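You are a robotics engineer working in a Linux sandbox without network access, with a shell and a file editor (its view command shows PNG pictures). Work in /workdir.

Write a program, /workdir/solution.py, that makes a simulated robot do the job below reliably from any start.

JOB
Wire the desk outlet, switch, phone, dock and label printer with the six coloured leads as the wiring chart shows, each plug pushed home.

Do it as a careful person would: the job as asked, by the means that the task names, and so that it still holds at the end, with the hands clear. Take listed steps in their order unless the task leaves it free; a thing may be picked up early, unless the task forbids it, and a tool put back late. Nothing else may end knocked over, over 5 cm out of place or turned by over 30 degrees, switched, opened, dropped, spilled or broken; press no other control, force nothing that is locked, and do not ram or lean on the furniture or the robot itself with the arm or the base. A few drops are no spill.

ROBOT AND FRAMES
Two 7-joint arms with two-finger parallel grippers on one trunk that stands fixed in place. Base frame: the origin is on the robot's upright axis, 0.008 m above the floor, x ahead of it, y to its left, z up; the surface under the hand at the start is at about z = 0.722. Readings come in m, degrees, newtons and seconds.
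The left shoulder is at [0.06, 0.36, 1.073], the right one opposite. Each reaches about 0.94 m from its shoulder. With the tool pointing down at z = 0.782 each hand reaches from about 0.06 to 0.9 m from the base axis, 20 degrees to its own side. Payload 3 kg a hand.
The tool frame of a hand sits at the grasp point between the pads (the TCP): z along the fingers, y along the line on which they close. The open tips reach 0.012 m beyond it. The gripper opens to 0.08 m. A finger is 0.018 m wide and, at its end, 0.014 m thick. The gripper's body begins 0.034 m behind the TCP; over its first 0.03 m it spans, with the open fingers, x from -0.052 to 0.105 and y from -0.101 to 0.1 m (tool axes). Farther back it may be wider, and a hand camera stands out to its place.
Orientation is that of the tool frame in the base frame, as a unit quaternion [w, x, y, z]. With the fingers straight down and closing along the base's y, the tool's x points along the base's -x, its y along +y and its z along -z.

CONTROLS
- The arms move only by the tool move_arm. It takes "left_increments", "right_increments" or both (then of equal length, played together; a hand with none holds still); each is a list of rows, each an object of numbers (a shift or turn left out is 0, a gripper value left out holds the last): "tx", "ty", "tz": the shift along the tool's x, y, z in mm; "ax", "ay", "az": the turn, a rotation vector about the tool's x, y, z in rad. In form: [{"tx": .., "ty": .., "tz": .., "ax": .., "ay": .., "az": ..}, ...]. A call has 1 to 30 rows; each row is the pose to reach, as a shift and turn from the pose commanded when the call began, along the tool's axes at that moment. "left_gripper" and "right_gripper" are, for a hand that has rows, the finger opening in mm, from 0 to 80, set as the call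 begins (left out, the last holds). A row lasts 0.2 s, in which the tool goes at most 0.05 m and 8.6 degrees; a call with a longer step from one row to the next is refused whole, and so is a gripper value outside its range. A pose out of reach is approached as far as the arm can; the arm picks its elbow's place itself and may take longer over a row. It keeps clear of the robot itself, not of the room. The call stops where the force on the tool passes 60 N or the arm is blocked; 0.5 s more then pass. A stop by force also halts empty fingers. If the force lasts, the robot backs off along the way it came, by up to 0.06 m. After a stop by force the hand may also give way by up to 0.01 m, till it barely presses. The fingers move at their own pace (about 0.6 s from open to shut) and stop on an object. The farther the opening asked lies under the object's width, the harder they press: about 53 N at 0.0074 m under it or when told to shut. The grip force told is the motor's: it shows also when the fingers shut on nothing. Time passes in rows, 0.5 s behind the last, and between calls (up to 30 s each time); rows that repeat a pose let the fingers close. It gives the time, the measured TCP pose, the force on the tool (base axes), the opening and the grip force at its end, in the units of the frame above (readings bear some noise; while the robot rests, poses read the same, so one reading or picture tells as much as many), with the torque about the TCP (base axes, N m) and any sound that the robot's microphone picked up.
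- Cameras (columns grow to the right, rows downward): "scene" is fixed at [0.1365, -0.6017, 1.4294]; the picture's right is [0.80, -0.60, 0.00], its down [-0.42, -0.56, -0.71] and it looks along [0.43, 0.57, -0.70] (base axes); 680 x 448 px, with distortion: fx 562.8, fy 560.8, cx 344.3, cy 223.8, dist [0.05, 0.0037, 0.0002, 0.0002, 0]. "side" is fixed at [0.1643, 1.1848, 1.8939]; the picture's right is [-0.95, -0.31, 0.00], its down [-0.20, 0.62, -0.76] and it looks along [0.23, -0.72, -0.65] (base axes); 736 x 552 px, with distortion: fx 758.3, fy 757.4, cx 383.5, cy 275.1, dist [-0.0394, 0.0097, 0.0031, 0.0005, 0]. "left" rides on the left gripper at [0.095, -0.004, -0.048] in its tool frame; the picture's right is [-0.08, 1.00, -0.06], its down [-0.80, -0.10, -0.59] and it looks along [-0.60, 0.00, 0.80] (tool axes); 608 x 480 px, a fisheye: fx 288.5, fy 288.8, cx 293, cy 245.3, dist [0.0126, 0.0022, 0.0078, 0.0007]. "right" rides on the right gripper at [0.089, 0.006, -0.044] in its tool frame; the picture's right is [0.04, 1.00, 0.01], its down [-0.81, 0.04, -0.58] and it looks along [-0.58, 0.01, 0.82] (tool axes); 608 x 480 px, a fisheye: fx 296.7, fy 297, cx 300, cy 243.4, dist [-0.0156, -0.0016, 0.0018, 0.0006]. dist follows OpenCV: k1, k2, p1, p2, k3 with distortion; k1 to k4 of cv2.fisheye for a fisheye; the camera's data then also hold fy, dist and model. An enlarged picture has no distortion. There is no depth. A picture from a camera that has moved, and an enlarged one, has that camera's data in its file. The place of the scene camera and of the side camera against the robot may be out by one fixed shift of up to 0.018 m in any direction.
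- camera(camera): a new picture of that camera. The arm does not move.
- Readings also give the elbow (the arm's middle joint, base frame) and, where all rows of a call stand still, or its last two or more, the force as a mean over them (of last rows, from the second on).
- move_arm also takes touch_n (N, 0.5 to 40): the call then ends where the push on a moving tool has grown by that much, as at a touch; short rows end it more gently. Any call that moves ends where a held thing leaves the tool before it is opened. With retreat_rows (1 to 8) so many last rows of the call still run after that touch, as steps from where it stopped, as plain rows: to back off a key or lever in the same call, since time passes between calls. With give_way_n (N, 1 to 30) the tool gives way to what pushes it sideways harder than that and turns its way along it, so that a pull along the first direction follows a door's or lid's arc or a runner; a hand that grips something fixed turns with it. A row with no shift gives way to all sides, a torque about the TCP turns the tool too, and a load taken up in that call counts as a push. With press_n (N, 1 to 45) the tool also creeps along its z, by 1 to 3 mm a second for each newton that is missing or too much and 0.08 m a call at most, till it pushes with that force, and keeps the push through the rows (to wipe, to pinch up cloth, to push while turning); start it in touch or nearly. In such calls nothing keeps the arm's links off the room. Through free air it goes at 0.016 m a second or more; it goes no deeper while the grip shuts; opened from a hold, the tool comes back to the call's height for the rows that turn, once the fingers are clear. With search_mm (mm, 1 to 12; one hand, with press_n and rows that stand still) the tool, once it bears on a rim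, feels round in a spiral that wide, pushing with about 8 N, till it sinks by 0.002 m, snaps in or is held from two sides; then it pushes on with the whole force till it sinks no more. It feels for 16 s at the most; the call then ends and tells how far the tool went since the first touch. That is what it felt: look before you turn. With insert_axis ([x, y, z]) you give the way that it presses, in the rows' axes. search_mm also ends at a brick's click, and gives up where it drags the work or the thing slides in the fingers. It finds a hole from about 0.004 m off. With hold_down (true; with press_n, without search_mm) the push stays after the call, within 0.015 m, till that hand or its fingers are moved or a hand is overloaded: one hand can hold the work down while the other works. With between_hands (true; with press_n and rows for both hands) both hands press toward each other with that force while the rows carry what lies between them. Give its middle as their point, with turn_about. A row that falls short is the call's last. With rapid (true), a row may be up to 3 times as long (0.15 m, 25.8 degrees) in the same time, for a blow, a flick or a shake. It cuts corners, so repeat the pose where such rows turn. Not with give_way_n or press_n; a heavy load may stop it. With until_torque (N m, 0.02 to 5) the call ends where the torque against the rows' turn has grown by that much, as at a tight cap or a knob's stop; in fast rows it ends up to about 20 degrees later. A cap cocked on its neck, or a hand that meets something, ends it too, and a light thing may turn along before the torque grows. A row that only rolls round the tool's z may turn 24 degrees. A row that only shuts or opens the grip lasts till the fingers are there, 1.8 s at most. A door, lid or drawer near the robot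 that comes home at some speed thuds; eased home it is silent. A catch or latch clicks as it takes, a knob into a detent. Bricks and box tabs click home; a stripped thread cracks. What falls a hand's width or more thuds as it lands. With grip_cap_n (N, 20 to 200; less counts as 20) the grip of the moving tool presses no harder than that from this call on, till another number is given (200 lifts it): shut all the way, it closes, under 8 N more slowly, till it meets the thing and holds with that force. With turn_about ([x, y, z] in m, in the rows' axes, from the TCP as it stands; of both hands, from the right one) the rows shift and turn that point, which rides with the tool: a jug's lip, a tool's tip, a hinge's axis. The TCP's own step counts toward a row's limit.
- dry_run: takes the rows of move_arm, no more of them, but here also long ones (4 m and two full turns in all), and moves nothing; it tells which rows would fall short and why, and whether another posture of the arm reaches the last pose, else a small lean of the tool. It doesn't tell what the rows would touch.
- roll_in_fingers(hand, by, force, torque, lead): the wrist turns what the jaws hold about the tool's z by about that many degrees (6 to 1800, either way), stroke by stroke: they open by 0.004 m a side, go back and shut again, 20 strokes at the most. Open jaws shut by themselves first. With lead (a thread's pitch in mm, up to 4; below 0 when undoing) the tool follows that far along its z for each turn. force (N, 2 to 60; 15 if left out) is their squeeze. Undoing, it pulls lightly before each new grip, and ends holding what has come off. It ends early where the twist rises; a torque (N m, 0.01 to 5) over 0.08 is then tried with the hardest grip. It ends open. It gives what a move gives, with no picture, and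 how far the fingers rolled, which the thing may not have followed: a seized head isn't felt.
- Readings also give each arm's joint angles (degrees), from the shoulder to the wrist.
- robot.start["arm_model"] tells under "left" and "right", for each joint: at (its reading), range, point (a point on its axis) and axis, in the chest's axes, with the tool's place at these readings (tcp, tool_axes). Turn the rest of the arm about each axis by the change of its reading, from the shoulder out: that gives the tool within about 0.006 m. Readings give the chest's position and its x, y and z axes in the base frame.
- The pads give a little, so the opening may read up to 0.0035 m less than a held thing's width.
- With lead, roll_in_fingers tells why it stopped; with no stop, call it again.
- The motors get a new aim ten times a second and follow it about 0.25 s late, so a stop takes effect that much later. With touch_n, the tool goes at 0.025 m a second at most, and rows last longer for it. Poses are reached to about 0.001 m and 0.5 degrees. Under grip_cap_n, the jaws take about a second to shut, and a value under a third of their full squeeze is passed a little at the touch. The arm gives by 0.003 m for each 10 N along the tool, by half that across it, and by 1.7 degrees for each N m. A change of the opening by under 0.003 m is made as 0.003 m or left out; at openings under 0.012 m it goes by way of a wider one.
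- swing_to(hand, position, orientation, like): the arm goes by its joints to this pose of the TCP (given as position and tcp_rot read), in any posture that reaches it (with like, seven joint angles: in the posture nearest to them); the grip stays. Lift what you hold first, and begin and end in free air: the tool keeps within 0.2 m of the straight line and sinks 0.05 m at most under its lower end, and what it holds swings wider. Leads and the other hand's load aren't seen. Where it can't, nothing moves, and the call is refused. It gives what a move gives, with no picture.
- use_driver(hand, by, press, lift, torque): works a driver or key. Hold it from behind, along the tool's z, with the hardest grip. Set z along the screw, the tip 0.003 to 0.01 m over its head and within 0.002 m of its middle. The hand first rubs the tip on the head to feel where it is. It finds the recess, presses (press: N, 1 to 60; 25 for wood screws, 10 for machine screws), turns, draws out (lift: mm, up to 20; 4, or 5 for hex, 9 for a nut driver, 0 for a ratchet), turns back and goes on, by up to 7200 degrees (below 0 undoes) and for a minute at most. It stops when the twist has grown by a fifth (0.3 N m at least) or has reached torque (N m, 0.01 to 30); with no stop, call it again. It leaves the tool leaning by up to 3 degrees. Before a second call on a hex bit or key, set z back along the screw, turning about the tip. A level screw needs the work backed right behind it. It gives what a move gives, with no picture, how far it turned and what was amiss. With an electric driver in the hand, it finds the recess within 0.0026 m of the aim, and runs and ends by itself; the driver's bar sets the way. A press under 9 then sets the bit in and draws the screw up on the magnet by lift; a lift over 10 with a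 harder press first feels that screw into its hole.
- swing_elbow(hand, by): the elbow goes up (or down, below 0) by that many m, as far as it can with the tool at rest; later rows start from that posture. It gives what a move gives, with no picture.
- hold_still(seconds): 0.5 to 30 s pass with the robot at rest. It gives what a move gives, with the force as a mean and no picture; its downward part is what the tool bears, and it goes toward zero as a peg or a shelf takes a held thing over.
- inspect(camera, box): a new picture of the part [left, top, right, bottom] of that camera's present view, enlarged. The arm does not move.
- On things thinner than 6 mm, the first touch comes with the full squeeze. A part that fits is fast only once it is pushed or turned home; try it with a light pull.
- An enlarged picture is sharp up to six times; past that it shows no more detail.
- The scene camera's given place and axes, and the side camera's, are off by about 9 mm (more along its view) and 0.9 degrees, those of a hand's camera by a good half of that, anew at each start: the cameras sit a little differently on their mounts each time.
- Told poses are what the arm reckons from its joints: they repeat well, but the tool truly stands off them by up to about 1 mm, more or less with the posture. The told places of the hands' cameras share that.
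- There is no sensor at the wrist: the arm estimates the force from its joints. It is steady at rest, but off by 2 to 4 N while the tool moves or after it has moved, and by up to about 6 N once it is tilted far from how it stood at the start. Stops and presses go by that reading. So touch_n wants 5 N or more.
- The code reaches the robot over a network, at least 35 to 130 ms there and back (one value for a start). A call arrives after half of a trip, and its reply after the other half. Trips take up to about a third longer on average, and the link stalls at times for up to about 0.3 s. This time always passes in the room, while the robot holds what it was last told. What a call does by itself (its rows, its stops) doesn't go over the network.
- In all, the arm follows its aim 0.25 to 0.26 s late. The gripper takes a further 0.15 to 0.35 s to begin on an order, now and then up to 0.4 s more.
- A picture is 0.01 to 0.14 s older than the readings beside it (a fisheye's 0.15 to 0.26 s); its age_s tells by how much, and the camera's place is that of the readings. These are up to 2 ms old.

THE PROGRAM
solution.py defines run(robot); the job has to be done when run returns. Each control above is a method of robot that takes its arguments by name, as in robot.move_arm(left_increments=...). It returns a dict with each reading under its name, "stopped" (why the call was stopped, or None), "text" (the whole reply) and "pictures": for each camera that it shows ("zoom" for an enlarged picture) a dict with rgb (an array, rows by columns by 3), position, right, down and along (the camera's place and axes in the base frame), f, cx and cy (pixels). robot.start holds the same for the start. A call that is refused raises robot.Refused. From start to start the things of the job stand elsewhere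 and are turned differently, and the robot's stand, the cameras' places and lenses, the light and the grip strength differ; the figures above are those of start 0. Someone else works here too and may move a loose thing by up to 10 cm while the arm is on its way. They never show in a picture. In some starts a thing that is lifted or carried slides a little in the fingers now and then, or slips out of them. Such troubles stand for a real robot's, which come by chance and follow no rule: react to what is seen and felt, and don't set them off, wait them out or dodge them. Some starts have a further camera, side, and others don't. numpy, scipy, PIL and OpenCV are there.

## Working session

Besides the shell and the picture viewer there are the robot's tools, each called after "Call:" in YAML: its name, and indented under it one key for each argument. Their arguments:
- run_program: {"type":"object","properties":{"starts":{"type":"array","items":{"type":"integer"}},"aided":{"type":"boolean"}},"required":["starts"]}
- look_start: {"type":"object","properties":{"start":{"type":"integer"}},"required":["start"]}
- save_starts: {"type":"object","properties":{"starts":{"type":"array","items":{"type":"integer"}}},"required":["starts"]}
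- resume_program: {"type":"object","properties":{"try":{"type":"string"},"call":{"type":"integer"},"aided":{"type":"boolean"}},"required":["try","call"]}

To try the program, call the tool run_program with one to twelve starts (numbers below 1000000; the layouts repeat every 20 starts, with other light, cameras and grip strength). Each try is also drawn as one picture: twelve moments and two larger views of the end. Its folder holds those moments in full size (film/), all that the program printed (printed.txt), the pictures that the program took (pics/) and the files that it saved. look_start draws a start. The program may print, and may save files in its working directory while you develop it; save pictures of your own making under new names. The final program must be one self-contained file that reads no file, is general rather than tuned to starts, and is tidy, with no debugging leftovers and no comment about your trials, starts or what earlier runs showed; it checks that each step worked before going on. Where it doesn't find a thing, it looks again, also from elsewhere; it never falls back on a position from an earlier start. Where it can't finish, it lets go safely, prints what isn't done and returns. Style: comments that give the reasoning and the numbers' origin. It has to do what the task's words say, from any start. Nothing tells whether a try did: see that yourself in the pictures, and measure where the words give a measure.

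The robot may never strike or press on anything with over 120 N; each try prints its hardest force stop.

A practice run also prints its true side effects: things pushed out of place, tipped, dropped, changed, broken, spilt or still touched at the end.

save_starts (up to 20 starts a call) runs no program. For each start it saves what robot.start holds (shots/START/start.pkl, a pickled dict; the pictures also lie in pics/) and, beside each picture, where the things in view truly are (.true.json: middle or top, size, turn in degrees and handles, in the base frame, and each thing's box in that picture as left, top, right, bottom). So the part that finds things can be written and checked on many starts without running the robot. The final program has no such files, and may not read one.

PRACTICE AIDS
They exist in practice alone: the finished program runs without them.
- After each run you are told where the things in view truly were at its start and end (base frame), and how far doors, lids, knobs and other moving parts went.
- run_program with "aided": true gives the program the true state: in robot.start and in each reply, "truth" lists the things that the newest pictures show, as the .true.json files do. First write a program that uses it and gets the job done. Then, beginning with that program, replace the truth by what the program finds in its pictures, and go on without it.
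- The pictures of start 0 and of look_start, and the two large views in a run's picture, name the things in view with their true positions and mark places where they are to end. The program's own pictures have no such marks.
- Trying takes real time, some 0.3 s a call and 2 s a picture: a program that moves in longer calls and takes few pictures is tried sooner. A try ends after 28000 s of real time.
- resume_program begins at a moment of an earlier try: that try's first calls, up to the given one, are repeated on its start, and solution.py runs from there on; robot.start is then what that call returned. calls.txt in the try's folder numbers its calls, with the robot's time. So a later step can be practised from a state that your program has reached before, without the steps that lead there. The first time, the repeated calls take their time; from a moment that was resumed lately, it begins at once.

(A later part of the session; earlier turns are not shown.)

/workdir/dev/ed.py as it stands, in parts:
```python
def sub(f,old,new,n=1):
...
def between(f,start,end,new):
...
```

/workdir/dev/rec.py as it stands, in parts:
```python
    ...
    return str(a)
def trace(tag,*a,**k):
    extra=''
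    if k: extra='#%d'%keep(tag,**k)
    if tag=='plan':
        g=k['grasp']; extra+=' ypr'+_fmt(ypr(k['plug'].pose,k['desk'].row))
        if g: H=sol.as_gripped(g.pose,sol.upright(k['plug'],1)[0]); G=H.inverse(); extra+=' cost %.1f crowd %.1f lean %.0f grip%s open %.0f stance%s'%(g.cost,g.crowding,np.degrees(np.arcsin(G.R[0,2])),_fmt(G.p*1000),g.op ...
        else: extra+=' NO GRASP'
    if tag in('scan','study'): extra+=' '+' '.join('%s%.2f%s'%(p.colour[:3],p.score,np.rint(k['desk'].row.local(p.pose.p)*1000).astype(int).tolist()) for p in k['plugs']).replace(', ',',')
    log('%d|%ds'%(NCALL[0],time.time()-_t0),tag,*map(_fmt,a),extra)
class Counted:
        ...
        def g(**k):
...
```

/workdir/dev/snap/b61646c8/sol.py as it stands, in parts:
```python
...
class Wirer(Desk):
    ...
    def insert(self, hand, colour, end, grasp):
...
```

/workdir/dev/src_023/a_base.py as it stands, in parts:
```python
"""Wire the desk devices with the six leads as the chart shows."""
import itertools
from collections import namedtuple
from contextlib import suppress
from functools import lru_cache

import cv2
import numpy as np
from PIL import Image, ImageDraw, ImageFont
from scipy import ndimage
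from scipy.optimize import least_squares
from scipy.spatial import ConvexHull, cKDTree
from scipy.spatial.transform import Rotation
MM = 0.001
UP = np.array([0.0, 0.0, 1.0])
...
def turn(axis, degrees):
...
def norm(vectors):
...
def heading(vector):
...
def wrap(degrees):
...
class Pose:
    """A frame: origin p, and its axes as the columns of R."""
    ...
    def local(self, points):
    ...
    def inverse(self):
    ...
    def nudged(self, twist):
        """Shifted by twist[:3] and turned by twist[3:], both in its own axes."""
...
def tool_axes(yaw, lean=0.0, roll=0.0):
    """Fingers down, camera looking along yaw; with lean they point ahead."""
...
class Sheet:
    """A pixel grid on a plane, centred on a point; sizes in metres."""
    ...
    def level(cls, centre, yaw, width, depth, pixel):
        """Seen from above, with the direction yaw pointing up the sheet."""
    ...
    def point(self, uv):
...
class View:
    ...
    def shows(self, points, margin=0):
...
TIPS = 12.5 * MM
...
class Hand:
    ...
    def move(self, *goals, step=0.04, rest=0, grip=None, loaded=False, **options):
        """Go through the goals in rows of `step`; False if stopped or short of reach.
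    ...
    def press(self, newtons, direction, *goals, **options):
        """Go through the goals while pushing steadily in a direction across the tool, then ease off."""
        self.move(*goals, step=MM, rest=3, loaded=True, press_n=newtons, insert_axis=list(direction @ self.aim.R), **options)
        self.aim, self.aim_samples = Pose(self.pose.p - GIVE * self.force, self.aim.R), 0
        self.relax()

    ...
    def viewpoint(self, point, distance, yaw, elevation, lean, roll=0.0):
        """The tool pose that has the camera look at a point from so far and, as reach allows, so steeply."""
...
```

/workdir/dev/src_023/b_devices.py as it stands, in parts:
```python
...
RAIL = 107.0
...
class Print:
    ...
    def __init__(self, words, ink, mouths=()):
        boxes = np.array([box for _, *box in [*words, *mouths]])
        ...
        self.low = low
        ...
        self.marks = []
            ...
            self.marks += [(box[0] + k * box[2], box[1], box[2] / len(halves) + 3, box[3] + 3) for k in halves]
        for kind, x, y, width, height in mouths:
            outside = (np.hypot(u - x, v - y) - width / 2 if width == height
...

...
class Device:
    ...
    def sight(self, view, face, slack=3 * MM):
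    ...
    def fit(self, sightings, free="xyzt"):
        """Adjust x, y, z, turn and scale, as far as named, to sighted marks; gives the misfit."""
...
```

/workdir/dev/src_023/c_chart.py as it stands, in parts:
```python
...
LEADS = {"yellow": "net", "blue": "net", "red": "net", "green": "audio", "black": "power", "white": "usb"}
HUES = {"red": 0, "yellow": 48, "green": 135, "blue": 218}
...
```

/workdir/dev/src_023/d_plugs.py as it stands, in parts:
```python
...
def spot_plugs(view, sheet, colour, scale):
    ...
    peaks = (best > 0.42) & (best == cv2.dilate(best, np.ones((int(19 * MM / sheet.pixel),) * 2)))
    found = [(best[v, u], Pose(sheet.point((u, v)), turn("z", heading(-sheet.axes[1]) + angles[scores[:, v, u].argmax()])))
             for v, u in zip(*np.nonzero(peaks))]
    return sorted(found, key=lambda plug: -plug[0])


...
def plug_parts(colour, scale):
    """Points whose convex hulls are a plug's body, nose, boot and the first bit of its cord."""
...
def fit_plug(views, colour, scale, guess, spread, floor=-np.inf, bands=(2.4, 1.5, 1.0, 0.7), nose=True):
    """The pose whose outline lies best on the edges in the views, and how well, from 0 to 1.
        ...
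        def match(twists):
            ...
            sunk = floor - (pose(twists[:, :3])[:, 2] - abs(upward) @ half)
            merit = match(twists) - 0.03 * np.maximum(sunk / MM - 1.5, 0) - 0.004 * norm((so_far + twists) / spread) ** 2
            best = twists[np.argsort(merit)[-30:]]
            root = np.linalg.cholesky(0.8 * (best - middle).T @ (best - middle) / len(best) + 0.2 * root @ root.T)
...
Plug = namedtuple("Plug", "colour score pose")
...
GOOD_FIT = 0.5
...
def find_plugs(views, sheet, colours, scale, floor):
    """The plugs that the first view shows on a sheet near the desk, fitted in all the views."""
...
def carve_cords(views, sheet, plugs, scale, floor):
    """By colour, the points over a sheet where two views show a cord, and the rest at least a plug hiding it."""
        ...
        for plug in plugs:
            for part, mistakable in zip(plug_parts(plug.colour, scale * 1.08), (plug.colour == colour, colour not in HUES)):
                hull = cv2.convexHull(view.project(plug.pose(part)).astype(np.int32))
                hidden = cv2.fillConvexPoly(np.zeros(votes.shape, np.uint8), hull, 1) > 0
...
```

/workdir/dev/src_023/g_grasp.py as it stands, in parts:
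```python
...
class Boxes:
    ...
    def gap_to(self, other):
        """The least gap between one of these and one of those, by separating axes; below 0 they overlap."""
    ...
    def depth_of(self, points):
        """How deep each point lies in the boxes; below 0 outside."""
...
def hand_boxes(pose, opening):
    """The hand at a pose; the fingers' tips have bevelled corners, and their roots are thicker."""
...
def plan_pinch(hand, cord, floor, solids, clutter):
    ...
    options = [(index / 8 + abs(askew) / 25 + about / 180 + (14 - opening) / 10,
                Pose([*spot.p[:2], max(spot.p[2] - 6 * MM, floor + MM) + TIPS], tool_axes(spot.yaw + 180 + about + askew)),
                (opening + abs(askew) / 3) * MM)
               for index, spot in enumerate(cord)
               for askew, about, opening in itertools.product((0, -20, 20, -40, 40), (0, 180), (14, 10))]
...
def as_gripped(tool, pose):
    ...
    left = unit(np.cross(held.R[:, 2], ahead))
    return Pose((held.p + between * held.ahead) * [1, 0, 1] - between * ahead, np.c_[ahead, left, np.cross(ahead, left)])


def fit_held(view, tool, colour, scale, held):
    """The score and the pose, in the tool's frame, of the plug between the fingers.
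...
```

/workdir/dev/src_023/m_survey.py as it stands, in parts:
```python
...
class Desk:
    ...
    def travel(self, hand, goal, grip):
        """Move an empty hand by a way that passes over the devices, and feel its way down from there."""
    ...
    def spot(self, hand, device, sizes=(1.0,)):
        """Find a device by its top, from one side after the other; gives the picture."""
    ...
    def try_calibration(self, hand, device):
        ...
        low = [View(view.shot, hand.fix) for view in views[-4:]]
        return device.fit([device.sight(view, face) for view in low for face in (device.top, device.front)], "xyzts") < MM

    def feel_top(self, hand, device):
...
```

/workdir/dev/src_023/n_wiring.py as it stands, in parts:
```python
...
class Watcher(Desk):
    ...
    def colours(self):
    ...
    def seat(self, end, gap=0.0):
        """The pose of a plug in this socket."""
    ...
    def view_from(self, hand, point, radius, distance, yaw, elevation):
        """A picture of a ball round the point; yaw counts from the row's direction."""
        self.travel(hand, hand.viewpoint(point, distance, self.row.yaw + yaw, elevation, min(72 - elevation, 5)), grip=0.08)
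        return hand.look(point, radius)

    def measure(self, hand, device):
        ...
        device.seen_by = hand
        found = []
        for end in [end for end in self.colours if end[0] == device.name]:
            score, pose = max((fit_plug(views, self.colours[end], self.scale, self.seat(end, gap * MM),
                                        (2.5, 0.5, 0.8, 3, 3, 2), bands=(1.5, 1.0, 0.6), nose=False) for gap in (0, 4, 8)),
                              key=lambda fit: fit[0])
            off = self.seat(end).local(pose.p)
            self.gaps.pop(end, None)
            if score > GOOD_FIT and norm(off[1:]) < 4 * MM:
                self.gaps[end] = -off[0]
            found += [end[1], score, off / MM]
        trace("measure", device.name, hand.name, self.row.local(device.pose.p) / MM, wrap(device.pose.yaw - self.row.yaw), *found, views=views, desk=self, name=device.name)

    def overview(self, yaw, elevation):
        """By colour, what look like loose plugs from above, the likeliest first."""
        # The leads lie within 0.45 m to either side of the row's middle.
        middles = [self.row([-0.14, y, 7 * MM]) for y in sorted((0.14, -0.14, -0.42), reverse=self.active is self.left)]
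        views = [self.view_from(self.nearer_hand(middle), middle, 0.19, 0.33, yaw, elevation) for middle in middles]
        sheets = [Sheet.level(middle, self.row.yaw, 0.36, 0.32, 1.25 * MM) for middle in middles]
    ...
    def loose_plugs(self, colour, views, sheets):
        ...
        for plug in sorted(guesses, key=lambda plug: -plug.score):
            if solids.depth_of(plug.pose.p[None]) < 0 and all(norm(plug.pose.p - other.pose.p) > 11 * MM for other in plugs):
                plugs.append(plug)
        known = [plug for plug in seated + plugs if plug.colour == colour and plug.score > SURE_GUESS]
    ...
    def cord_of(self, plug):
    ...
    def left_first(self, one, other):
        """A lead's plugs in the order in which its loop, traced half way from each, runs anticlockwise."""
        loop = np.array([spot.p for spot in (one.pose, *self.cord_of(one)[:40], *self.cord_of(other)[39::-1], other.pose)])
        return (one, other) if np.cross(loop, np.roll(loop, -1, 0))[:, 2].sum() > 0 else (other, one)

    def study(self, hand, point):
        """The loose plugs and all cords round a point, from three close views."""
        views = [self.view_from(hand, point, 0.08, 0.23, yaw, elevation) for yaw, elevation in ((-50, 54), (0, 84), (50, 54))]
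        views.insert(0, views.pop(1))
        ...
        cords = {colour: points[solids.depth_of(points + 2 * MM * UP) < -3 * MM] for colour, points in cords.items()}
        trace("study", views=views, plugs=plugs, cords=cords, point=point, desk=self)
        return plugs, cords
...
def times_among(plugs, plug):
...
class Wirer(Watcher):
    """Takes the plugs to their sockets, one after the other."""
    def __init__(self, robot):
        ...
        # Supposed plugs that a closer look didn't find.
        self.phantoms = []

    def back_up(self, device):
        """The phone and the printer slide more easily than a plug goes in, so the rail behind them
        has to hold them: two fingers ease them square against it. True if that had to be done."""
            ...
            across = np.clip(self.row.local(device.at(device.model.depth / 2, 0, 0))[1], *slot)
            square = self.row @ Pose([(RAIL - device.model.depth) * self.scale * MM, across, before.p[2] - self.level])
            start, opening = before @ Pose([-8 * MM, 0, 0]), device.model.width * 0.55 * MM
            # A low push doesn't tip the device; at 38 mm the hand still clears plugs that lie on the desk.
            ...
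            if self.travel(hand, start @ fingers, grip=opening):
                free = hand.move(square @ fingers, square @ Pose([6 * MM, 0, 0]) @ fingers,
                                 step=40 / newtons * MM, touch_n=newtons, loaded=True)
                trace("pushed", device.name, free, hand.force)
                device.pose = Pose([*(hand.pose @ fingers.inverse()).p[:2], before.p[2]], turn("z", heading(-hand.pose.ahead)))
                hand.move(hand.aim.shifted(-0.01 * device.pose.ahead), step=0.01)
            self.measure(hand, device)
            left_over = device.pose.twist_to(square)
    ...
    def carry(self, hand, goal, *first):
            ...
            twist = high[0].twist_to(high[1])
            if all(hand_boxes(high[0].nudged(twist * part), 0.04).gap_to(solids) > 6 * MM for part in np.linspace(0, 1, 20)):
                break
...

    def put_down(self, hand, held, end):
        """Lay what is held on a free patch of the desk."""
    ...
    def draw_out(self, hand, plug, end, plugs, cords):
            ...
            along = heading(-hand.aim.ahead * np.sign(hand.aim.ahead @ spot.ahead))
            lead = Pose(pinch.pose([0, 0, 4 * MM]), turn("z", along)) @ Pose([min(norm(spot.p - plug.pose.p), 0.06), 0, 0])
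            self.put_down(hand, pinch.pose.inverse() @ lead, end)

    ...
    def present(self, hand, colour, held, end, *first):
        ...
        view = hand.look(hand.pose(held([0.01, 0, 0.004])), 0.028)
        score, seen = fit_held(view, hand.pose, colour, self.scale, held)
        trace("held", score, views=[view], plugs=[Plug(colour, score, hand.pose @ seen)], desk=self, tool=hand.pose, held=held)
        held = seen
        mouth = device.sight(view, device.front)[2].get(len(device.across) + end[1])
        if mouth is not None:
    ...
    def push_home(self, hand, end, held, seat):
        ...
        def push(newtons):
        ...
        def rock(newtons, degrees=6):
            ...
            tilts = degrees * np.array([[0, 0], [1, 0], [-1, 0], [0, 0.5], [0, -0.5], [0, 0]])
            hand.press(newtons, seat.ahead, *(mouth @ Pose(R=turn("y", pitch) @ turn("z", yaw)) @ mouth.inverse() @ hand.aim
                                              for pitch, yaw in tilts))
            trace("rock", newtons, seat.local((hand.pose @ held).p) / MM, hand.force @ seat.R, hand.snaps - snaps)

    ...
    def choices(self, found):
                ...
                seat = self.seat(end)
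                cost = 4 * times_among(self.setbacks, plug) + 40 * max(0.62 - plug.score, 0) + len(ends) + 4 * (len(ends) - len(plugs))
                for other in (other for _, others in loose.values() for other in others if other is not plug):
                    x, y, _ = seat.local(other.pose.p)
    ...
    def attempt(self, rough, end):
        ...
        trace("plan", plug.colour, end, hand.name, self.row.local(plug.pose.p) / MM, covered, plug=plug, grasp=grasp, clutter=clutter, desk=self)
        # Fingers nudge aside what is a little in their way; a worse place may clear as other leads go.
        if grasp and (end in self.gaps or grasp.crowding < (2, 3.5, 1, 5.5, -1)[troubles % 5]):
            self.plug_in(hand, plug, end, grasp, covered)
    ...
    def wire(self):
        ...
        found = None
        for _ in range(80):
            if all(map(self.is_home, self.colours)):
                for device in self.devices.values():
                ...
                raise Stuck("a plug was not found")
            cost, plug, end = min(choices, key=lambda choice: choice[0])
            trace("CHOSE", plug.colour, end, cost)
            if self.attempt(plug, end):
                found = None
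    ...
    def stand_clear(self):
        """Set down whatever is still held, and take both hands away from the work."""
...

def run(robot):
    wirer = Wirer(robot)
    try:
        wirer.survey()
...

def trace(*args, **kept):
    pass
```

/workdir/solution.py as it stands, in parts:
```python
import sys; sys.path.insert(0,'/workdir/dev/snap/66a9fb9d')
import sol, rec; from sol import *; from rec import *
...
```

```bash
cd /workdir && cat > /tmp/e1.py <<'EOF'
import sys; sys.path.insert(0,'/workdir/dev')
from ed import *
A,B,C,D,G,M,N='a_base.py','b_devices.py','c_chart.py','d_plugs.py','g_grasp.py','m_survey.py','n_wiring.py'
sub(A,'"""Wire the desk devices with the six leads as the chart shows."""','''"""Wire the desk devices with the six leads as the chart shows.

A socket forgives about a millimetre, and the cameras' told places are off by five to ten. So each hand
first calibrates its camera on the print of a screwed-down device, and all later pictures are the hands' own.
The chart is read, and the two loose devices are eased against the rail that has to take the push.
Then, plug by plug: find the loose plugs from above, study one and the cords round it from three sides,
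take it, see how it sits in the fingers, push it home and measure the gap that is left.
Each choice rests on new pictures, so a plug that has slipped, dropped or been moved simply comes up again.
"""''')
sub(A,'''        self.move(*goals, step=MM, rest=3, loaded=True, press_n=newtons, insert_axis=list(direction @ self.aim.R), **options)''',
'''        self.move(*goals, step=MM, rest=3, loaded=True, press_n=newtons,
                  insert_axis=list(direction @ self.aim.R), **options)''')
sub(D,'''    found = [(best[v, u], Pose(sheet.point((u, v)), turn("z", heading(-sheet.axes[1]) + angles[scores[:, v, u].argmax()])))
             for v, u in zip(*np.nonzero(peaks))]''','''    yaws = heading(-sheet.axes[1]) + np.array(angles)[scores.argmax(0)]
    found = [(best[v, u], Pose(sheet.point((u, v)), turn("z", yaws[v, u]))) for v, u in zip(*np.nonzero(peaks))]''')
sub(D,'''            merit = match(twists) - 0.03 * np.maximum(sunk / MM - 1.5, 0) - 0.004 * norm((so_far + twists) / spread) ** 2
''','''            strayed = norm((so_far + twists) / spread)
            merit = match(twists) - 0.03 * np.maximum(sunk / MM - 1.5, 0) - 0.004 * strayed ** 2
''')
sub(D,'''            for part, mistakable in zip(plug_parts(plug.colour, scale * 1.08), (plug.colour == colour, colour not in HUES)):
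''','''            # A body looks like its own cord, and a metal nose like a white or a black one.
            body, nose = plug_parts(plug.colour, scale * 1.08)[:2]
            for part, mistakable in ((body, plug.colour == colour), (nose, colour not in HUES)):
''')
sub(G,'''                Pose([*spot.p[:2], max(spot.p[2] - 6 * MM, floor + MM) + TIPS], tool_axes(spot.yaw + 180 + about + askew)),
''','''                Pose([*spot.p[:2], max(spot.p[2] - 6 * MM, floor + MM) + TIPS],
                     tool_axes(spot.yaw + 180 + about + askew)),
''')
sub(G,'''    return Pose((held.p + between * held.ahead) * [1, 0, 1] - between * ahead, np.c_[ahead, left, np.cross(ahead, left)])
''','''    pivot = (held.p + between * held.ahead) * [1, 0, 1]
    return Pose(pivot - between * ahead, np.c_[ahead, left, np.cross(ahead, left)])
''')
sub(M,'''        return device.fit([device.sight(view, face) for view in low for face in (device.top, device.front)], "xyzts") < MM
''','''        sightings = [device.sight(view, face) for view in low for face in (device.top, device.front)]
        return device.fit(sightings, "xyzts") < MM
''')
sub(N,'''        self.travel(hand, hand.viewpoint(point, distance, self.row.yaw + yaw, elevation, min(72 - elevation, 5)), grip=0.08)
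''','''        # The camera looks about 36 degrees off the fingers' way; this lean keeps them out of a steep view.
        lean = min(72 - elevation, 5)
        self.travel(hand, hand.viewpoint(point, distance, self.row.yaw + yaw, elevation, lean), grip=0.08)
''')
between(N,'''        found = []
        for end in [end for end in self.colours''','''    def overview(''','''        for end in [end for end in self.colours if end[0] == device.name]:
            fits = [fit_plug(views, self.colours[end], self.scale, self.seat(end, gap * MM), (2.5, 0.5, 0.8, 3, 3, 2),
                             bands=(1.5, 1.0, 0.6), nose=False) for gap in (0, 4, 8)]
            score, pose = max(fits, key=lambda fit: fit[0])
            off = self.seat(end).local(pose.p)
            self.gaps.pop(end, None)
            if score > GOOD_FIT and norm(off[1:]) < 4 * MM:
                self.gaps[end] = -off[0]
            trace("gap", end[1], score, off / MM)
        trace("measure", device.name, hand.name, self.row.local(device.pose.p) / MM, wrap(device.pose.yaw - self.row.yaw), views=views, desk=self, name=device.name)

''')
sub(N,'''        middles = [self.row([-0.14, y, 7 * MM]) for y in sorted((0.14, -0.14, -0.42), reverse=self.active is self.left)]
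''','''        stations = sorted((0.14, -0.14, -0.42), reverse=self.active is self.left)
        middles = [self.row([-0.14, y, 7 * MM]) for y in stations]
''')
sub(N,'''            if solids.depth_of(plug.pose.p[None]) < 0 and all(norm(plug.pose.p - other.pose.p) > 11 * MM for other in plugs):
''','''            apart = all(norm(plug.pose.p - other.pose.p) > 11 * MM for other in plugs)
            if apart and solids.depth_of(plug.pose.p[None]) < 0:
''')
sub(N,'''        loop = np.array([spot.p for spot in (one.pose, *self.cord_of(one)[:40], *self.cord_of(other)[39::-1], other.pose)])
''','''        way = (one.pose, *self.cord_of(one)[:40], *self.cord_of(other)[39::-1], other.pose)
        loop = np.array([spot.p for spot in way])
''')
between(N,'''        views = [self.view_from(hand, point, 0.08, 0.23''','''        trace("study"''','''        one_side, above, other_side = (self.view_from(hand, point, 0.08, 0.23, yaw, elevation)
                                       for yaw, elevation in ((-50, 54), (0, 84), (50, 54)))
        views = [above, one_side, other_side]
        middle, seated, solids = np.r_[point[:2], self.level + 7 * MM], self.seated(), self.solids()
        sheet = Sheet.level(middle, self.row.yaw, 0.19, 0.19, 1.25 * MM)
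        plugs = [plug for plug in find_plugs(views, sheet, LEADS, self.scale, self.level)
                 if solids.depth_of(plug.pose.p[None]) < -2 * MM]
        sheet = Sheet.level(middle, self.row.yaw, 0.14, 0.14, MM)
        cords = {colour: points[solids.depth_of(points + 2 * MM * UP) < -3 * MM]
                 for colour, points in carve_cords(views, sheet, plugs + seated, self.scale, self.level).items()}
''')
sub(N,'''            square = self.row @ Pose([(RAIL - device.model.depth) * self.scale * MM, across, before.p[2] - self.level])
''','''            square = self.row @ Pose([(RAIL - device.model.depth) * self.scale * MM, across, before.p[2] - self.level])
''')
sub(N,'''                free = hand.move(square @ fingers, square @ Pose([6 * MM, 0, 0]) @ fingers,
                                 step=40 / newtons * MM, touch_n=newtons, loaded=True)
                trace("pushed", device.name, free, hand.force)
                device.pose = Pose([*(hand.pose @ fingers.inverse()).p[:2], before.p[2]], turn("z", heading(-hand.pose.ahead)))
''','''                hand.move(square @ fingers, square @ Pose([6 * MM, 0, 0]) @ fingers,
                          step=40 / newtons * MM, touch_n=newtons, loaded=True)
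                trace("pushed", device.name, hand.force)
                front = (hand.pose @ fingers.inverse()).p
                device.pose = Pose([*front[:2], before.p[2]], turn("z", heading(-hand.pose.ahead)))
''')
between(N,'''            if all(hand_boxes(high[0].nudged''','''    def put_down(''','''            way = [high[0].nudged(twist * part) for part in np.linspace(0, 1, 20)]
            if all(hand_boxes(pose, 0.04).gap_to(solids) > 6 * MM for pose in way):
                break
        return hand.move(*first, start, *high, goal, step=5 * MM, rest=3, touch_n=12)

''')
sub(N,'''            lead = Pose(pinch.pose([0, 0, 4 * MM]), turn("z", along)) @ Pose([min(norm(spot.p - plug.pose.p), 0.06), 0, 0])
''','''            overhang = min(norm(spot.p - plug.pose.p), 0.06)
            lead = Pose(pinch.pose([0, 0, 4 * MM]), turn("z", along)) @ Pose([overhang, 0, 0])
''')
sub(N,'''        score, seen = fit_held(view, hand.pose, colour, self.scale, held)
        trace("held", score, views=[view], plugs=[Plug(colour, score, hand.pose @ seen)], desk=self, tool=hand.pose, held=held)
        held = seen
''','''        score, held = fit_held(view, hand.pose, colour, self.scale, held)
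        trace("held", score, views=[view], plugs=[Plug(colour, score, hand.pose @ held)], desk=self, tool=hand.pose, held=held)
''')
sub(N,'''            hand.press(newtons, seat.ahead, *(mouth @ Pose(R=turn("y", pitch) @ turn("z", yaw)) @ mouth.inverse() @ hand.aim
                                              for pitch, yaw in tilts))
''','''            hinged = mouth.inverse() @ hand.aim
            hand.press(newtons, seat.ahead,
                       *(mouth @ Pose(R=turn("y", pitch) @ turn("z", yaw)) @ hinged for pitch, yaw in tilts))
''')
sub(N,'''                cost = 4 * times_among(self.setbacks, plug) + 40 * max(0.62 - plug.score, 0) + len(ends) + 4 * (len(ends) - len(plugs))
''','''                # Plugs that gave trouble or show poorly wait, as do new leads and those whose other plug is hidden.
                cost = (4 * times_among(self.setbacks, plug) + 40 * max(0.62 - plug.score, 0)
                        + len(ends) + 4 * (len(ends) - len(plugs)))
''')
sub(N,'''        # Fingers nudge aside what is a little in their way; a worse place may clear as other leads go.
''','''        # Fingers nudge aside what is up to 2 mm in their way. A worse place may clear as other leads go;
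        # if it doesn't, ever bolder grasps take turns with drawing the plug out by its cord.
''')
sub(N,'''            cost, plug, end = min(choices, key=lambda choice: choice[0])
            trace("CHOSE", plug.colour, end, cost)
''','''            _, plug, end = min(choices, key=lambda choice: choice[0])
            trace("CHOSE", plug.colour, end)
''')
sub(N,'''        for _ in range(80):
''','''        # Twelve plugs, with some six attempts to spare for each.
        for _ in range(80):
''')
sub(N,'''


def trace(*args, **kept):
    pass
''','\n')
EOF
python3 /tmp/e1.py 2>&1 | tail -3
cat > dev/build.sh <<'EOF'
#!/bin/bash
# build.sh            -> final single file solution.py (trace lines stripped)
# build.sh main.py    -> dev solution.py importing a snapshot of sol.py + rec.py, with main.py's run()
cd /workdir; (cat src/*.py; printf '\n\ndef trace(*args, **kept):\n    pass\n') > dev/sol.py
python3 -c "import ast;ast.parse(open('dev/sol.py').read())" || exit 1
if [ -n "$1" ]; then
  h=$(cat dev/sol.py dev/rec.py | md5sum | cut -c1-8); mkdir -p dev/snap/$h; cp dev/sol.py dev/rec.py dev/snap/$h/
  (echo "import sys; sys.path.insert(0,'/workdir/dev/snap/$h')"; echo "import sol, rec; from sol import *; from rec import *"; cat "$1") > solution.py
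else cat src/*.py | grep -v '^ *trace(' > solution.py; python3 -c "import ast;ast.parse(open('solution.py').read())"; fi
EOF
python3 - <<'EOF'
p='/workdir/dev/rec.py'; s=open(p).read()
s=s.replace("def trace(tag,*a,**k):\n    extra=''\n","_gaps=[]\ndef trace(tag,*a,**k):\n    extra=''\n    if tag=='gap': _gaps.extend(a); return\n    if tag=='measure': a=(*a,*_gaps); _gaps.clear()\n")
open(p,'w').write(s)
EOF
dev/build.sh; grep -n trace solution.py; awk 'length>120 {print FNR": "length}' solution.py; tail -5 solution.py | cat -A | cut -c1-60
cat > dev/lint.py <<'EOF'
import ast,sys,builtins,collections
src=open('/workdir/solution.py').read(); t=ast.parse(src)
names=collections.Counter(n.id for n in ast.walk(t) if isinstance(n,ast.Name) and isinstance(n.ctx,ast.Load))
attrs=collections.Counter(n.attr for n in ast.walk(t) if isinstance(n,ast.Attribute) and isinstance(n.ctx,ast.Load))
top=set()
for n in t.body:
    if isinstance(n,(ast.Import,ast.ImportFrom)): top|={(a.asname or a.name) for a in n.names}
    elif isinstance(n,(ast.FunctionDef,ast.ClassDef)): top.add(n.name)
    elif isinstance(n,ast.Assign): top|={m.id for g in n.targets for m in ast.walk(g) if isinstance(m,ast.Name)}
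print('unused top',[k for k in top if not names[k]])
for c in t.body:
    if isinstance(c,ast.ClassDef): 
        u=[f.name for f in c.body if isinstance(f,ast.FunctionDef) and not attrs[f.name] and not f.name.startswith('__')]
        if u: print('unused methods',c.name,u)
print('unread attrs',{n.attr for n in ast.walk(t) if isinstance(n,ast.Attribute) and isinstance(n.ctx,ast.Store) and not attrs[n.attr]})
fs=[f for n in t.body for f in ([n] if isinstance(n,ast.FunctionDef) else n.body if isinstance(n,ast.ClassDef) else []) if isinstance(f,ast.FunctionDef)]
for f in fs:
    st={n.id for n in ast.walk(f) if isinstance(n,ast.Name) and isinstance(n.ctx,ast.Store)}|{a.arg for a in ast.walk(f) if isinstance(a,ast.arg)}|{g.name for g in ast.walk(f) if isinstance(g,ast.FunctionDef) and g is not f}
    ld={n.id for n in ast.walk(f) if isinstance(n,ast.Name) and isinstance(n.ctx,ast.Load)}
    if st-ld-{'_','self'}: print('unused in',f.name,st-ld-{'_','self'})
    und=ld-st-top-set(dir(builtins))
    if und: print('undefined in',f.name,und)
EOF
python3 dev/lint.py 2>&1 | tail
```

```text
1313:        """A lead's plugs in the order in which its loop, traced half way from each, runs anticlockwise."""
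    finally:$
        wirer.stand_clear()$
    missing = [f"{name} {port}" for name, model in MODELS.it
               if not wirer.is_home((name, index))]$
    print("Not plugged home: " + ", ".join(missing) if missi
unused top ['run']
unread attrs set()
unused in __init__ {'kind'}
undefined in run {'trouble'}
```

```bash
cd /workdir && cat > /tmp/e2.py <<'EOF'
import sys; sys.path.insert(0,'/workdir/dev')
from ed import *
A,B,C,D,G,M,N='a_base.py','b_devices.py','c_chart.py','d_plugs.py','g_grasp.py','m_survey.py','n_wiring.py'
sub(B,'for kind, x, y, width, height in mouths:','for _, x, y, width, height in mouths:')
sub(N,"# The camera looks about 36 degrees off the fingers' way; this lean keeps them out of a steep view.",
      "# With the fingers straight down the camera looks 54 degrees down; a lean keeps steep views in its picture.")
sub(N,'''        self.phantoms = []
''','''        self.phantoms = []
        # Twelve plugs, with nearly six attempts to spare for each.
        self.attempts = iter(range(80))
''')
sub(N,'''        # Twelve plugs, with some six attempts to spare for each.
        for _ in range(80):
''','''        for _ in self.attempts:
''')
between(N,'''

def run(robot):''','''    missing = [''','''
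    def persist(self, stage):
        """A stage that breaks off, say on a picture from a place that the arm didn't reach, is begun afresh."""
        for _ in range(3):
            try:
                stage()
                return True
            except (Stuck, self.robot.Refused, ValueError, QhullError, cv2.error) as trouble:
                print(f"Broke off: {trouble}.")
                self.stand_clear()
        return False


def run(robot):
    wirer = Wirer(robot)
    if wirer.persist(wirer.survey) and wirer.persist(wirer.wire):
        wirer.stand_clear()
''')
sub(A,'import ConvexHull, cKDTree','import ConvexHull, QhullError, cKDTree')
EOF
python3 /tmp/e2.py 2>&1 | tail -3; dev/build.sh; python3 dev/lint.py; awk 'length>120 {print FNR": "length}' solution.py; wc -l solution.py; tail -62 solution.py; python3 -c "import solution" 2>&1 | tail -2
```

```text
unused top ['run']
unread attrs set()
undefined in persist {'trouble'}
1676 solution.py
        grasp = plan_grasp(hand, plug, self.scale, self.seat(end), self.solids(end), clutter,
                           by_boot=end in self.gaps and troubles % 2 == 1)
        # Fingers nudge aside what is up to 2 mm in their way. A worse place may clear as other leads go;
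        # if it doesn't, ever bolder grasps take turns with drawing the plug out by its cord.
        if grasp and (end in self.gaps or grasp.crowding < (2, 3.5, 1, 5.5, -1)[troubles % 5]):
            self.plug_in(hand, plug, end, grasp, covered)
        elif troubles and end not in self.gaps:
            self.draw_out(hand, plug, end, plugs, cords)
        else:
            return False
        return True

    def wire(self):
        for device in self.devices.values():
            self.back_up(device)
        found = None
        for _ in self.attempts:
            if all(map(self.is_home, self.colours)):
                for device in self.devices.values():
                    self.measure(self.nearer_hand(device.pose.p), device)
                if all(map(self.is_home, self.colours)):
                    return
            for yaw, elevation in ((0, 84), (0, 84), (40, 66), (-40, 66), (0, 55)):
                found = found or self.overview(yaw, elevation)
                choices = list(self.choices(found))
                if choices:
                    break
                found = None
            else:
                raise Stuck("a plug was not found")
            _, plug, end = min(choices, key=lambda choice: choice[0])
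            if self.attempt(plug, end):
                found = None
        raise Stuck("too many attempts failed")

    def stand_clear(self):
        """Set down whatever is still held, and take both hands away from the work."""
        hand = self.active
        if hand.reading[hand.name + "_grip_force"] > 10 and hand.opening > MM:
            hand.move(Pose([*hand.aim.p[:2], self.level + 0.02], hand.aim.R), step=4 * MM, touch_n=8)
            self.let_go(hand, hand.opening + 10 * MM)
        self.park(hand)

    def persist(self, stage):
        """A stage that breaks off, say on a picture from a place that the arm didn't reach, is begun afresh."""
        for _ in range(3):
            try:
                stage()
                return True
            except (Stuck, self.robot.Refused, ValueError, QhullError, cv2.error) as trouble:
                print(f"Broke off: {trouble}.")
                self.stand_clear()
        return False


def run(robot):
    wirer = Wirer(robot)
    if wirer.persist(wirer.survey) and wirer.persist(wirer.wire):
        wirer.stand_clear()
    missing = [f"{name} {port}" for name, model in MODELS.items() for index, (port, _) in enumerate(model.ports)
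               if not wirer.is_home((name, index))]
    print("Not plugged home: " + ", ".join(missing) if missing else "All twelve plugs are home.")
```

Call:
run_program:
  starts: [100,101,102,106,108,113,115,104]

```text
start 100: the program ran to its end; ended at 1453 s after 694 calls; force stops 0; side effects: none; picture: runs/025_start100/film.png
truly, at the start (base frame, m): yellow lead middle [0.457, 0.127, 0.725]; yellow plug middle [0.544, 0.186, 0.729], turned -74.0 degrees; yellow plug middle [0.576, 0.141, 0.729], turned -71.0 degrees; black lead middle [0.369, 0.247, 0.72]; black plug middle [0.448, 0.3, 0.728], turned -81.0 degrees; black plug middle [0.494, 0.255, 0.728], turned -79.0 degrees; blue lead middle [0.459, -0.116, 0.725]; blue plug middle [0.563, -0.064, 0.729], turned -79.0 degrees; blue plug middle [0.574, -0.157, 0.729], turned -96.0 degrees; green lead middle [0.462, 0.035, 0.725]; green plug middle [0.572, 0.023, 0.727], turned -128.0 degrees; green plug middle [0.561, -0.016, 0.727], turned -98.0 degrees; red lead middle [0.335, -0.259, 0.726]; red plug middle [0.452, -0.224, 0.729], turned -96.0 degrees; red plug middle [0.429, -0.344, 0.729], turned -114.0 degrees; white lead middle [0.421, -0.236, 0.725]
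truly, at the end (base frame, m): yellow lead middle [0.552, 0.179, 0.736]; yellow plug middle [0.668, 0.249, 0.751], turned -100.0 degrees; yellow plug middle [0.638, 0.075, 0.751], turned -100.0 degrees; black lead middle [0.545, 0.179, 0.737]; black plug middle [0.659, 0.207, 0.751], turned -100.0 degrees; black plug middle [0.643, 0.118, 0.751], turned -100.0 degrees; blue lead middle [0.518, 0.011, 0.736]; blue plug middle [0.63, 0.032, 0.751], turned -99.0 degrees; blue plug middle [0.621, -0.035, 0.751], turned -100.0 degrees; green lead middle [0.497, -0.152, 0.736]; green plug middle [0.614, -0.08, 0.751], turned -100.0 degrees; green plug middle [0.581, -0.255, 0.751], turned -100.0 degrees; red lead middle [0.49, -0.152, 0.737]; red plug middle [0.606, -0.124, 0.751], turned -100.0 degrees; red plug middle [0.588, -0.214, 0.751], turned -100.0 degrees; white lead middle [0.506, -0.281, 0.748]
All twelve plugs are home.

start 101: the program ran to its end; ended at 1748 s after 834 calls; force stops 0; side effects: none; picture: runs/025_start101/film.png
truly, at the start (base frame, m): yellow lead middle [0.351, 0.16, 0.732]; yellow plug middle [0.461, 0.193, 0.734], turned -84.0 degrees; yellow plug middle [0.459, 0.129, 0.734], turned -91.0 degrees; black lead middle [0.289, 0.289, 0.73]; black plug middle [0.321, 0.409, 0.733], turned -47.0 degrees; black plug middle [0.426, 0.286, 0.733], turned -70.0 degrees; blue lead middle [0.416, 0.078, 0.733]; blue plug middle [0.524, 0.052, 0.734], turned -127.0 degrees; blue plug middle [0.508, 0.016, 0.734], turned -106.0 degrees; green lead middle [0.411, 0.128, 0.73]; green plug middle [0.515, 0.177, 0.733], turned -80.0 degrees; green plug middle [0.525, 0.118, 0.733], turned -80.0 degrees; red lead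 middle [0.387, -0.222, 0.73]; red plug middle [0.45, -0.182, 0.734], turned -90.0 degrees; red plug middle [0.529, -0.221, 0.734], turned -77.0 degrees; white lead middle [0.451, -0.014, 0.73]
truly, at the end (base frame, m): yellow lead middle [0.431, 0.312, 0.744]; yellow plug middle [0.512, 0.42, 0.757], turned -77.0 degrees; yellow plug middle [0.55, 0.248, 0.756], turned -78.0 degrees; black lead middle [0.426, 0.31, 0.741]; black plug middle [0.52, 0.378, 0.757], turned -77.0 degrees; black plug middle [0.539, 0.29, 0.757], turned -77.0 degrees; blue lead middle [0.48, 0.105, 0.743]; blue plug middle [0.56, 0.206, 0.757], turned -77.0 degrees; blue plug middle [0.586, 0.1, 0.757], turned -77.0 degrees; green lead middle [0.519, 0.0, 0.75]; green plug middle [0.596, 0.057, 0.757], turned -75.0 degrees; green plug middle [0.624, -0.078, 0.756], turned -78.0 degrees; red lead middle [0.503, -0.028, 0.742]; red plug middle [0.605, 0.014, 0.757], turned -78.0 degrees; red plug middle [0.614, -0.039, 0.757], turned -77.0 degrees; white lead middle [0.574, -0.135, 0.755]
All twelve plugs are home.

start 102: the program ran to its end; ended at 4478 s after 1986 calls; force stops 0; side effects: none; picture: runs/025_start102/film.png
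truly, at the start (base frame, m): yellow lead middle [0.62, 0.156, 0.74]; yellow plug middle [0.72, 0.224, 0.743], turned -84.0 degrees; yellow plug middle [0.733, 0.103, 0.743], turned -78.0 degrees; black lead middle [0.616, 0.283, 0.739]; black plug middle [0.708, 0.314, 0.742], turned -95.0 degrees; black plug middle [0.735, 0.249, 0.742], turned -97.0 degrees; blue lead middle [0.529, -0.086, 0.741]; blue plug middle [0.62, -0.08, 0.743], turned -110.0 degrees; blue plug middle [0.65, -0.112, 0.743], turned -93.0 degrees; green lead middle [0.576, -0.024, 0.739]; green plug middle [0.64, 0.04, 0.742], turned -73.0 degrees; green plug middle [0.693, 0.021, 0.742], turned -50.0 degrees; red lead middle [0.558, -0.367, 0.74]; red plug middle [0.605, -0.246, 0.743], turned -53.0 degrees; red plug middle [0.684, -0.373, 0.743], turned -47.0 degrees; white lead middle [0.589, -0.169, 0.739]
truly, at the end (base frame, m): yellow lead middle [0.674, 0.22, 0.755]; yellow plug middle [0.785, 0.295, 0.765], turned -94.0 degrees; yellow plug middle [0.766, 0.121, 0.764], turned -97.0 degrees; black lead middle [0.676, 0.238, 0.754]; black plug middle [0.779, 0.255, 0.765], turned -97.0 degrees; black plug middle [0.768, 0.162, 0.764], turned -97.0 degrees; blue lead middle [0.652, 0.031, 0.751]; blue plug middle [0.762, 0.08, 0.765], turned -96.0 degrees; blue plug middle [0.755, -0.029, 0.765], turned -96.0 degrees; green lead middle [0.637, -0.121, 0.753]; green plug middle [0.75, -0.072, 0.765], turned -96.0 degrees; green plug middle [0.729, -0.212, 0.765], turned -96.0 degrees; red lead middle [0.635, -0.123, 0.75]; red plug middle [0.745, -0.114, 0.765], turned -97.0 degrees; red plug middle [0.733, -0.173, 0.764], turned -96.0 degrees; white lead middle [0.616, -0.281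, 0.751]
All twelve plugs are home.

start 106: the program ran to its end; ended at 1377 s after 658 calls; force stops 0; side effects: none; picture: runs/025_start106/film.png
truly, at the start (base frame, m): yellow lead middle [0.506, 0.224, 0.724]; yellow plug middle [0.599, 0.31, 0.727], turned -54.0 degrees; yellow plug middle [0.604, 0.237, 0.727], turned -58.0 degrees; black lead middle [0.494, 0.342, 0.723]; black plug middle [0.576, 0.392, 0.726], turned -85.0 degrees; black plug middle [0.614, 0.344, 0.726], turned -97.0 degrees; blue lead middle [0.502, 0.044, 0.724]; blue plug middle [0.619, 0.089, 0.727], turned -92.0 degrees; blue plug middle [0.601, -0.023, 0.727], turned -98.0 degrees; green lead middle [0.547, 0.185, 0.724]; green plug middle [0.644, 0.218, 0.726], turned -93.0 degrees; green plug middle [0.666, 0.175, 0.726], turned -84.0 degrees; red lead middle [0.545, -0.26, 0.724]; red plug middle [0.654, -0.23, 0.727], turned -90.0 degrees; red plug middle [0.654, -0.29, 0.727], turned -90.0 degrees; white lead middle [0.528, -0.057, 0.723]
truly, at the end (base frame, m): yellow lead middle [0.672, 0.257, 0.738]; yellow plug middle [0.707, 0.404, 0.75], turned -86.0 degrees; yellow plug middle [0.712, 0.228, 0.749], turned -86.0 degrees; black lead middle [0.603, 0.305, 0.735]; black plug middle [0.707, 0.362, 0.749], turned -88.0 degrees; black plug middle [0.71, 0.271, 0.75], turned -89.0 degrees; blue lead middle [0.614, 0.118, 0.736]; blue plug middle [0.713, 0.186, 0.75], turned -88.0 degrees; blue plug middle [0.718, 0.108, 0.75], turned -88.0 degrees; green lead middle [0.682, 0.043, 0.746]; green plug middle [0.72, 0.065, 0.75], turned -91.0 degrees; green plug middle [0.721, -0.106, 0.749], turned -90.0 degrees; red lead middle [0.624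, 0.008, 0.736]; red plug middle [0.72, 0.02, 0.749], turned -89.0 degrees; red plug middle [0.72, -0.066, 0.75], turned -89.0 degrees; white lead middle [0.617, -0.194, 0.733]
All twelve plugs are home.

start 108: the program ran to its end; ended at 2016 s after 954 calls; force stops 0; side effects: none; picture: runs/025_start108/film.png
truly, at the start (base frame, m): yellow lead middle [0.568, 0.131, 0.739]; yellow plug middle [0.621, 0.232, 0.742], turned -40.0 degrees; yellow plug middle [0.69, 0.15, 0.742], turned -83.0 degrees; black lead middle [0.568, 0.335, 0.739]; black plug middle [0.665, 0.275, 0.741], turned -139.0 degrees; black plug middle [0.639, 0.27, 0.741], turned -108.0 degrees; blue lead middle [0.552, -0.02, 0.744]; blue plug middle [0.647, -0.021, 0.745], turned -98.0 degrees; blue plug middle [0.653, -0.057, 0.742], turned -100.0 degrees; green lead middle [0.557, 0.039, 0.739]; green plug middle [0.66, 0.111, 0.741], turned -49.0 degrees; green plug middle [0.661, 0.019, 0.741], turned -81.0 degrees; red lead middle [0.608, -0.261, 0.739]; red plug middle [0.731, -0.28, 0.742], turned -107.0 degrees; red plug middle [0.688, -0.314, 0.742], turned -116.0 degrees; white lead middle [0.588, -0.178, 0.738]
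truly, at the end (base frame, m): yellow lead middle [0.653, 0.238, 0.75]; yellow plug middle [0.749, 0.331, 0.764], turned -87.0 degrees; yellow plug middle [0.758, 0.156, 0.764], turned -88.0 degrees; black lead middle [0.647, 0.235, 0.749]; black plug middle [0.75, 0.29, 0.764], turned -87.0 degrees; black plug middle [0.755, 0.197, 0.764], turned -87.0 degrees; blue lead middle [0.684, 0.024, 0.761]; blue plug middle [0.76, 0.114, 0.764], turned -85.0 degrees; blue plug middle [0.768, 0.043, 0.764], turned -85.0 degrees; green lead middle [0.699, -0.065, 0.753]; green plug middle [0.771, 0.001, 0.764], turned -80.0 degrees; green plug middle [0.774, -0.178, 0.764], turned -88.0 degrees; red lead middle [0.667, -0.101, 0.747]; red plug middle [0.772, -0.042, 0.764], turned -87.0 degrees; red plug middle [0.772, -0.139, 0.764], turned -89.0 degrees; white lead middle [0.673, -0.271, 0.75]
All twelve plugs are home.

start 113: the program ran to its end; ended at 1467 s after 722 calls; force stops 0; side effects: none; picture: runs/025_start113/film.png
truly, at the start (base frame, m): yellow lead middle [0.441, 0.067, 0.73]; yellow plug middle [0.53, 0.145, 0.733], turned -78.0 degrees; yellow plug middle [0.561, 0.053, 0.733], turned -72.0 degrees; black lead middle [0.342, 0.245, 0.727]; black plug middle [0.44, 0.258, 0.732], turned -109.0 degrees; black plug middle [0.456, 0.214, 0.732], turned -88.0 degrees; blue lead middle [0.435, -0.169, 0.729]; blue plug middle [0.519, -0.125, 0.733], turned -96.0 degrees; blue plug middle [0.563, -0.189, 0.733], turned -87.0 degrees; green lead middle [0.451, 0.034, 0.728]; green plug middle [0.539, -0.025, 0.731], turned -149.0 degrees; green plug middle [0.518, -0.058, 0.731], turned -124.0 degrees; red lead middle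 [0.359, -0.315, 0.728]; red plug middle [0.456, -0.272, 0.733], turned -83.0 degrees; red plug middle [0.468, -0.378, 0.733], turned -131.0 degrees; white lead middle [0.45, -0.303, 0.73]
truly, at the end (base frame, m): yellow lead middle [0.513, 0.159, 0.74]; yellow plug middle [0.616, 0.248, 0.755], turned -90.0 degrees; yellow plug middle [0.615, 0.071, 0.755], turned -91.0 degrees; black lead middle [0.507, 0.16, 0.741]; black plug middle [0.614, 0.205, 0.755], turned -91.0 degrees; black plug middle [0.613, 0.115, 0.755], turned -91.0 degrees; blue lead middle [0.508, -0.02, 0.739]; blue plug middle [0.614, 0.028, 0.755], turned -91.0 degrees; blue plug middle [0.615, -0.064, 0.755], turned -91.0 degrees; green lead middle [0.509, -0.182, 0.739]; green plug middle [0.615, -0.11, 0.755], turned -90.0 degrees; green plug middle [0.612, -0.263, 0.755], turned -91.0 degrees; red lead middle [0.534, -0.136, 0.748]; red plug middle [0.613, -0.155, 0.755], turned -92.0 degrees; red plug middle [0.611, -0.222, 0.755], turned -90.0 degrees; white lead middle [0.543, -0.281, 0.754]
All twelve plugs are home.

start 115: the program ran to its end; ended at 1471 s after 712 calls; force stops 1, the hardest at 60 N; side effects: none; picture: runs/025_start115/film.png
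truly, at the start (base frame, m): yellow lead middle [0.449, 0.162, 0.733]; yellow plug middle [0.517, 0.255, 0.737], turned -58.0 degrees; yellow plug middle [0.546, 0.211, 0.737], turned -41.0 degrees; black lead middle [0.445, 0.306, 0.733]; black plug middle [0.471, 0.4, 0.736], turned -77.0 degrees; black plug middle [0.587, 0.323, 0.736], turned -74.0 degrees; blue lead middle [0.522, 0.036, 0.735]; blue plug middle [0.624, 0.026, 0.737], turned -119.0 degrees; blue plug middle [0.63, -0.004, 0.737], turned -94.0 degrees; green lead middle [0.517, 0.088, 0.733]; green plug middle [0.594, 0.131, 0.735], turned -111.0 degrees; green plug middle [0.634, 0.114, 0.735], turned -63.0 degrees; red lead middle [0.61, -0.294, 0.733]; red plug middle [0.658, -0.18, 0.737], turned -47.0 degrees; red plug middle [0.744, -0.304, 0.737], turned -84.0 degrees; white lead middle [0.52, -0.039, 0.732]
truly, at the end (base frame, m): yellow lead middle [0.521, 0.285, 0.744]; yellow plug middle [0.597, 0.397, 0.759], turned -75.0 degrees; yellow plug middle [0.642, 0.226, 0.759], turned -76.0 degrees; black lead middle [0.519, 0.274, 0.744]; black plug middle [0.606, 0.355, 0.759], turned -75.0 degrees; black plug middle [0.629, 0.267, 0.758], turned -75.0 degrees; blue lead middle [0.565, 0.103, 0.743]; blue plug middle [0.653, 0.185, 0.759], turned -75.0 degrees; blue plug middle [0.681, 0.085, 0.759], turned -75.0 degrees; green lead middle [0.618, -0.074, 0.744]; green plug middle [0.693, 0.042, 0.759], turned -75.0 degrees; green plug middle [0.727, -0.098, 0.759], turned -75.0 degrees; red lead middle [0.605, -0.055, 0.745]; red plug middle [0.704, -0.001, 0.759], turned -75.0 degrees; red plug middle [0.716, -0.058, 0.759], turned -76.0 degrees; white lead middle [0.644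, -0.187, 0.745]
All twelve plugs are home.

start 104: the program ran to its end; ended at 1726 s after 827 calls; force stops 0; side effects: none; picture: runs/025_start104/film.png
truly, at the start (base frame, m): yellow lead middle [0.42, 0.118, 0.729]; yellow plug middle [0.474, 0.121, 0.729], turned -137.0 degrees; yellow plug middle [0.553, 0.116, 0.73], turned -106.0 degrees; black lead middle [0.456, 0.324, 0.725]; black plug middle [0.567, 0.256, 0.728], turned -130.0 degrees; black plug middle [0.489, 0.236, 0.728], turned -128.0 degrees; blue lead middle [0.474, -0.152, 0.727]; blue plug middle [0.526, -0.063, 0.729], turned -67.0 degrees; blue plug middle [0.593, -0.11, 0.729], turned -53.0 degrees; green lead middle [0.435, -0.055, 0.725]; green plug middle [0.506, 0.02, 0.728], turned -50.0 degrees; green plug middle [0.555, -0.028, 0.728], turned -68.0 degrees; red lead middle [0.47, -0.409, 0.726]; red plug middle [0.53, -0.323, 0.729], turned -61.0 degrees; red plug middle [0.602, -0.396, 0.729], turned -63.0 degrees; white lead middle [0.487, -0.145, 0.727]
truly, at the end (base frame, m): yellow lead middle [0.51, 0.189, 0.738]; yellow plug middle [0.603, 0.288, 0.751], turned -85.0 degrees; yellow plug middle [0.618, 0.113, 0.752], turned -86.0 degrees; black lead middle [0.515, 0.17, 0.737]; black plug middle [0.605, 0.246, 0.752], turned -85.0 degrees; black plug middle [0.613, 0.155, 0.752], turned -85.0 degrees; blue lead middle [0.522, -0.001, 0.737]; blue plug middle [0.621, 0.07, 0.752], turned -85.0 degrees; blue plug middle [0.633, -0.038, 0.751], turned -85.0 degrees; green lead middle [0.536, -0.149, 0.736]; green plug middle [0.637, -0.083, 0.751], turned -85.0 degrees; green plug middle [0.646, -0.221, 0.752], turned -85.0 degrees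; red lead middle [0.533, -0.15, 0.738]; red plug middle [0.64, -0.127, 0.751], turned -85.0 degrees; red plug middle [0.642, -0.18, 0.751], turned -85.0 degrees; white lead middle [0.549, -0.332, 0.738]
All twelve plugs are home.
```

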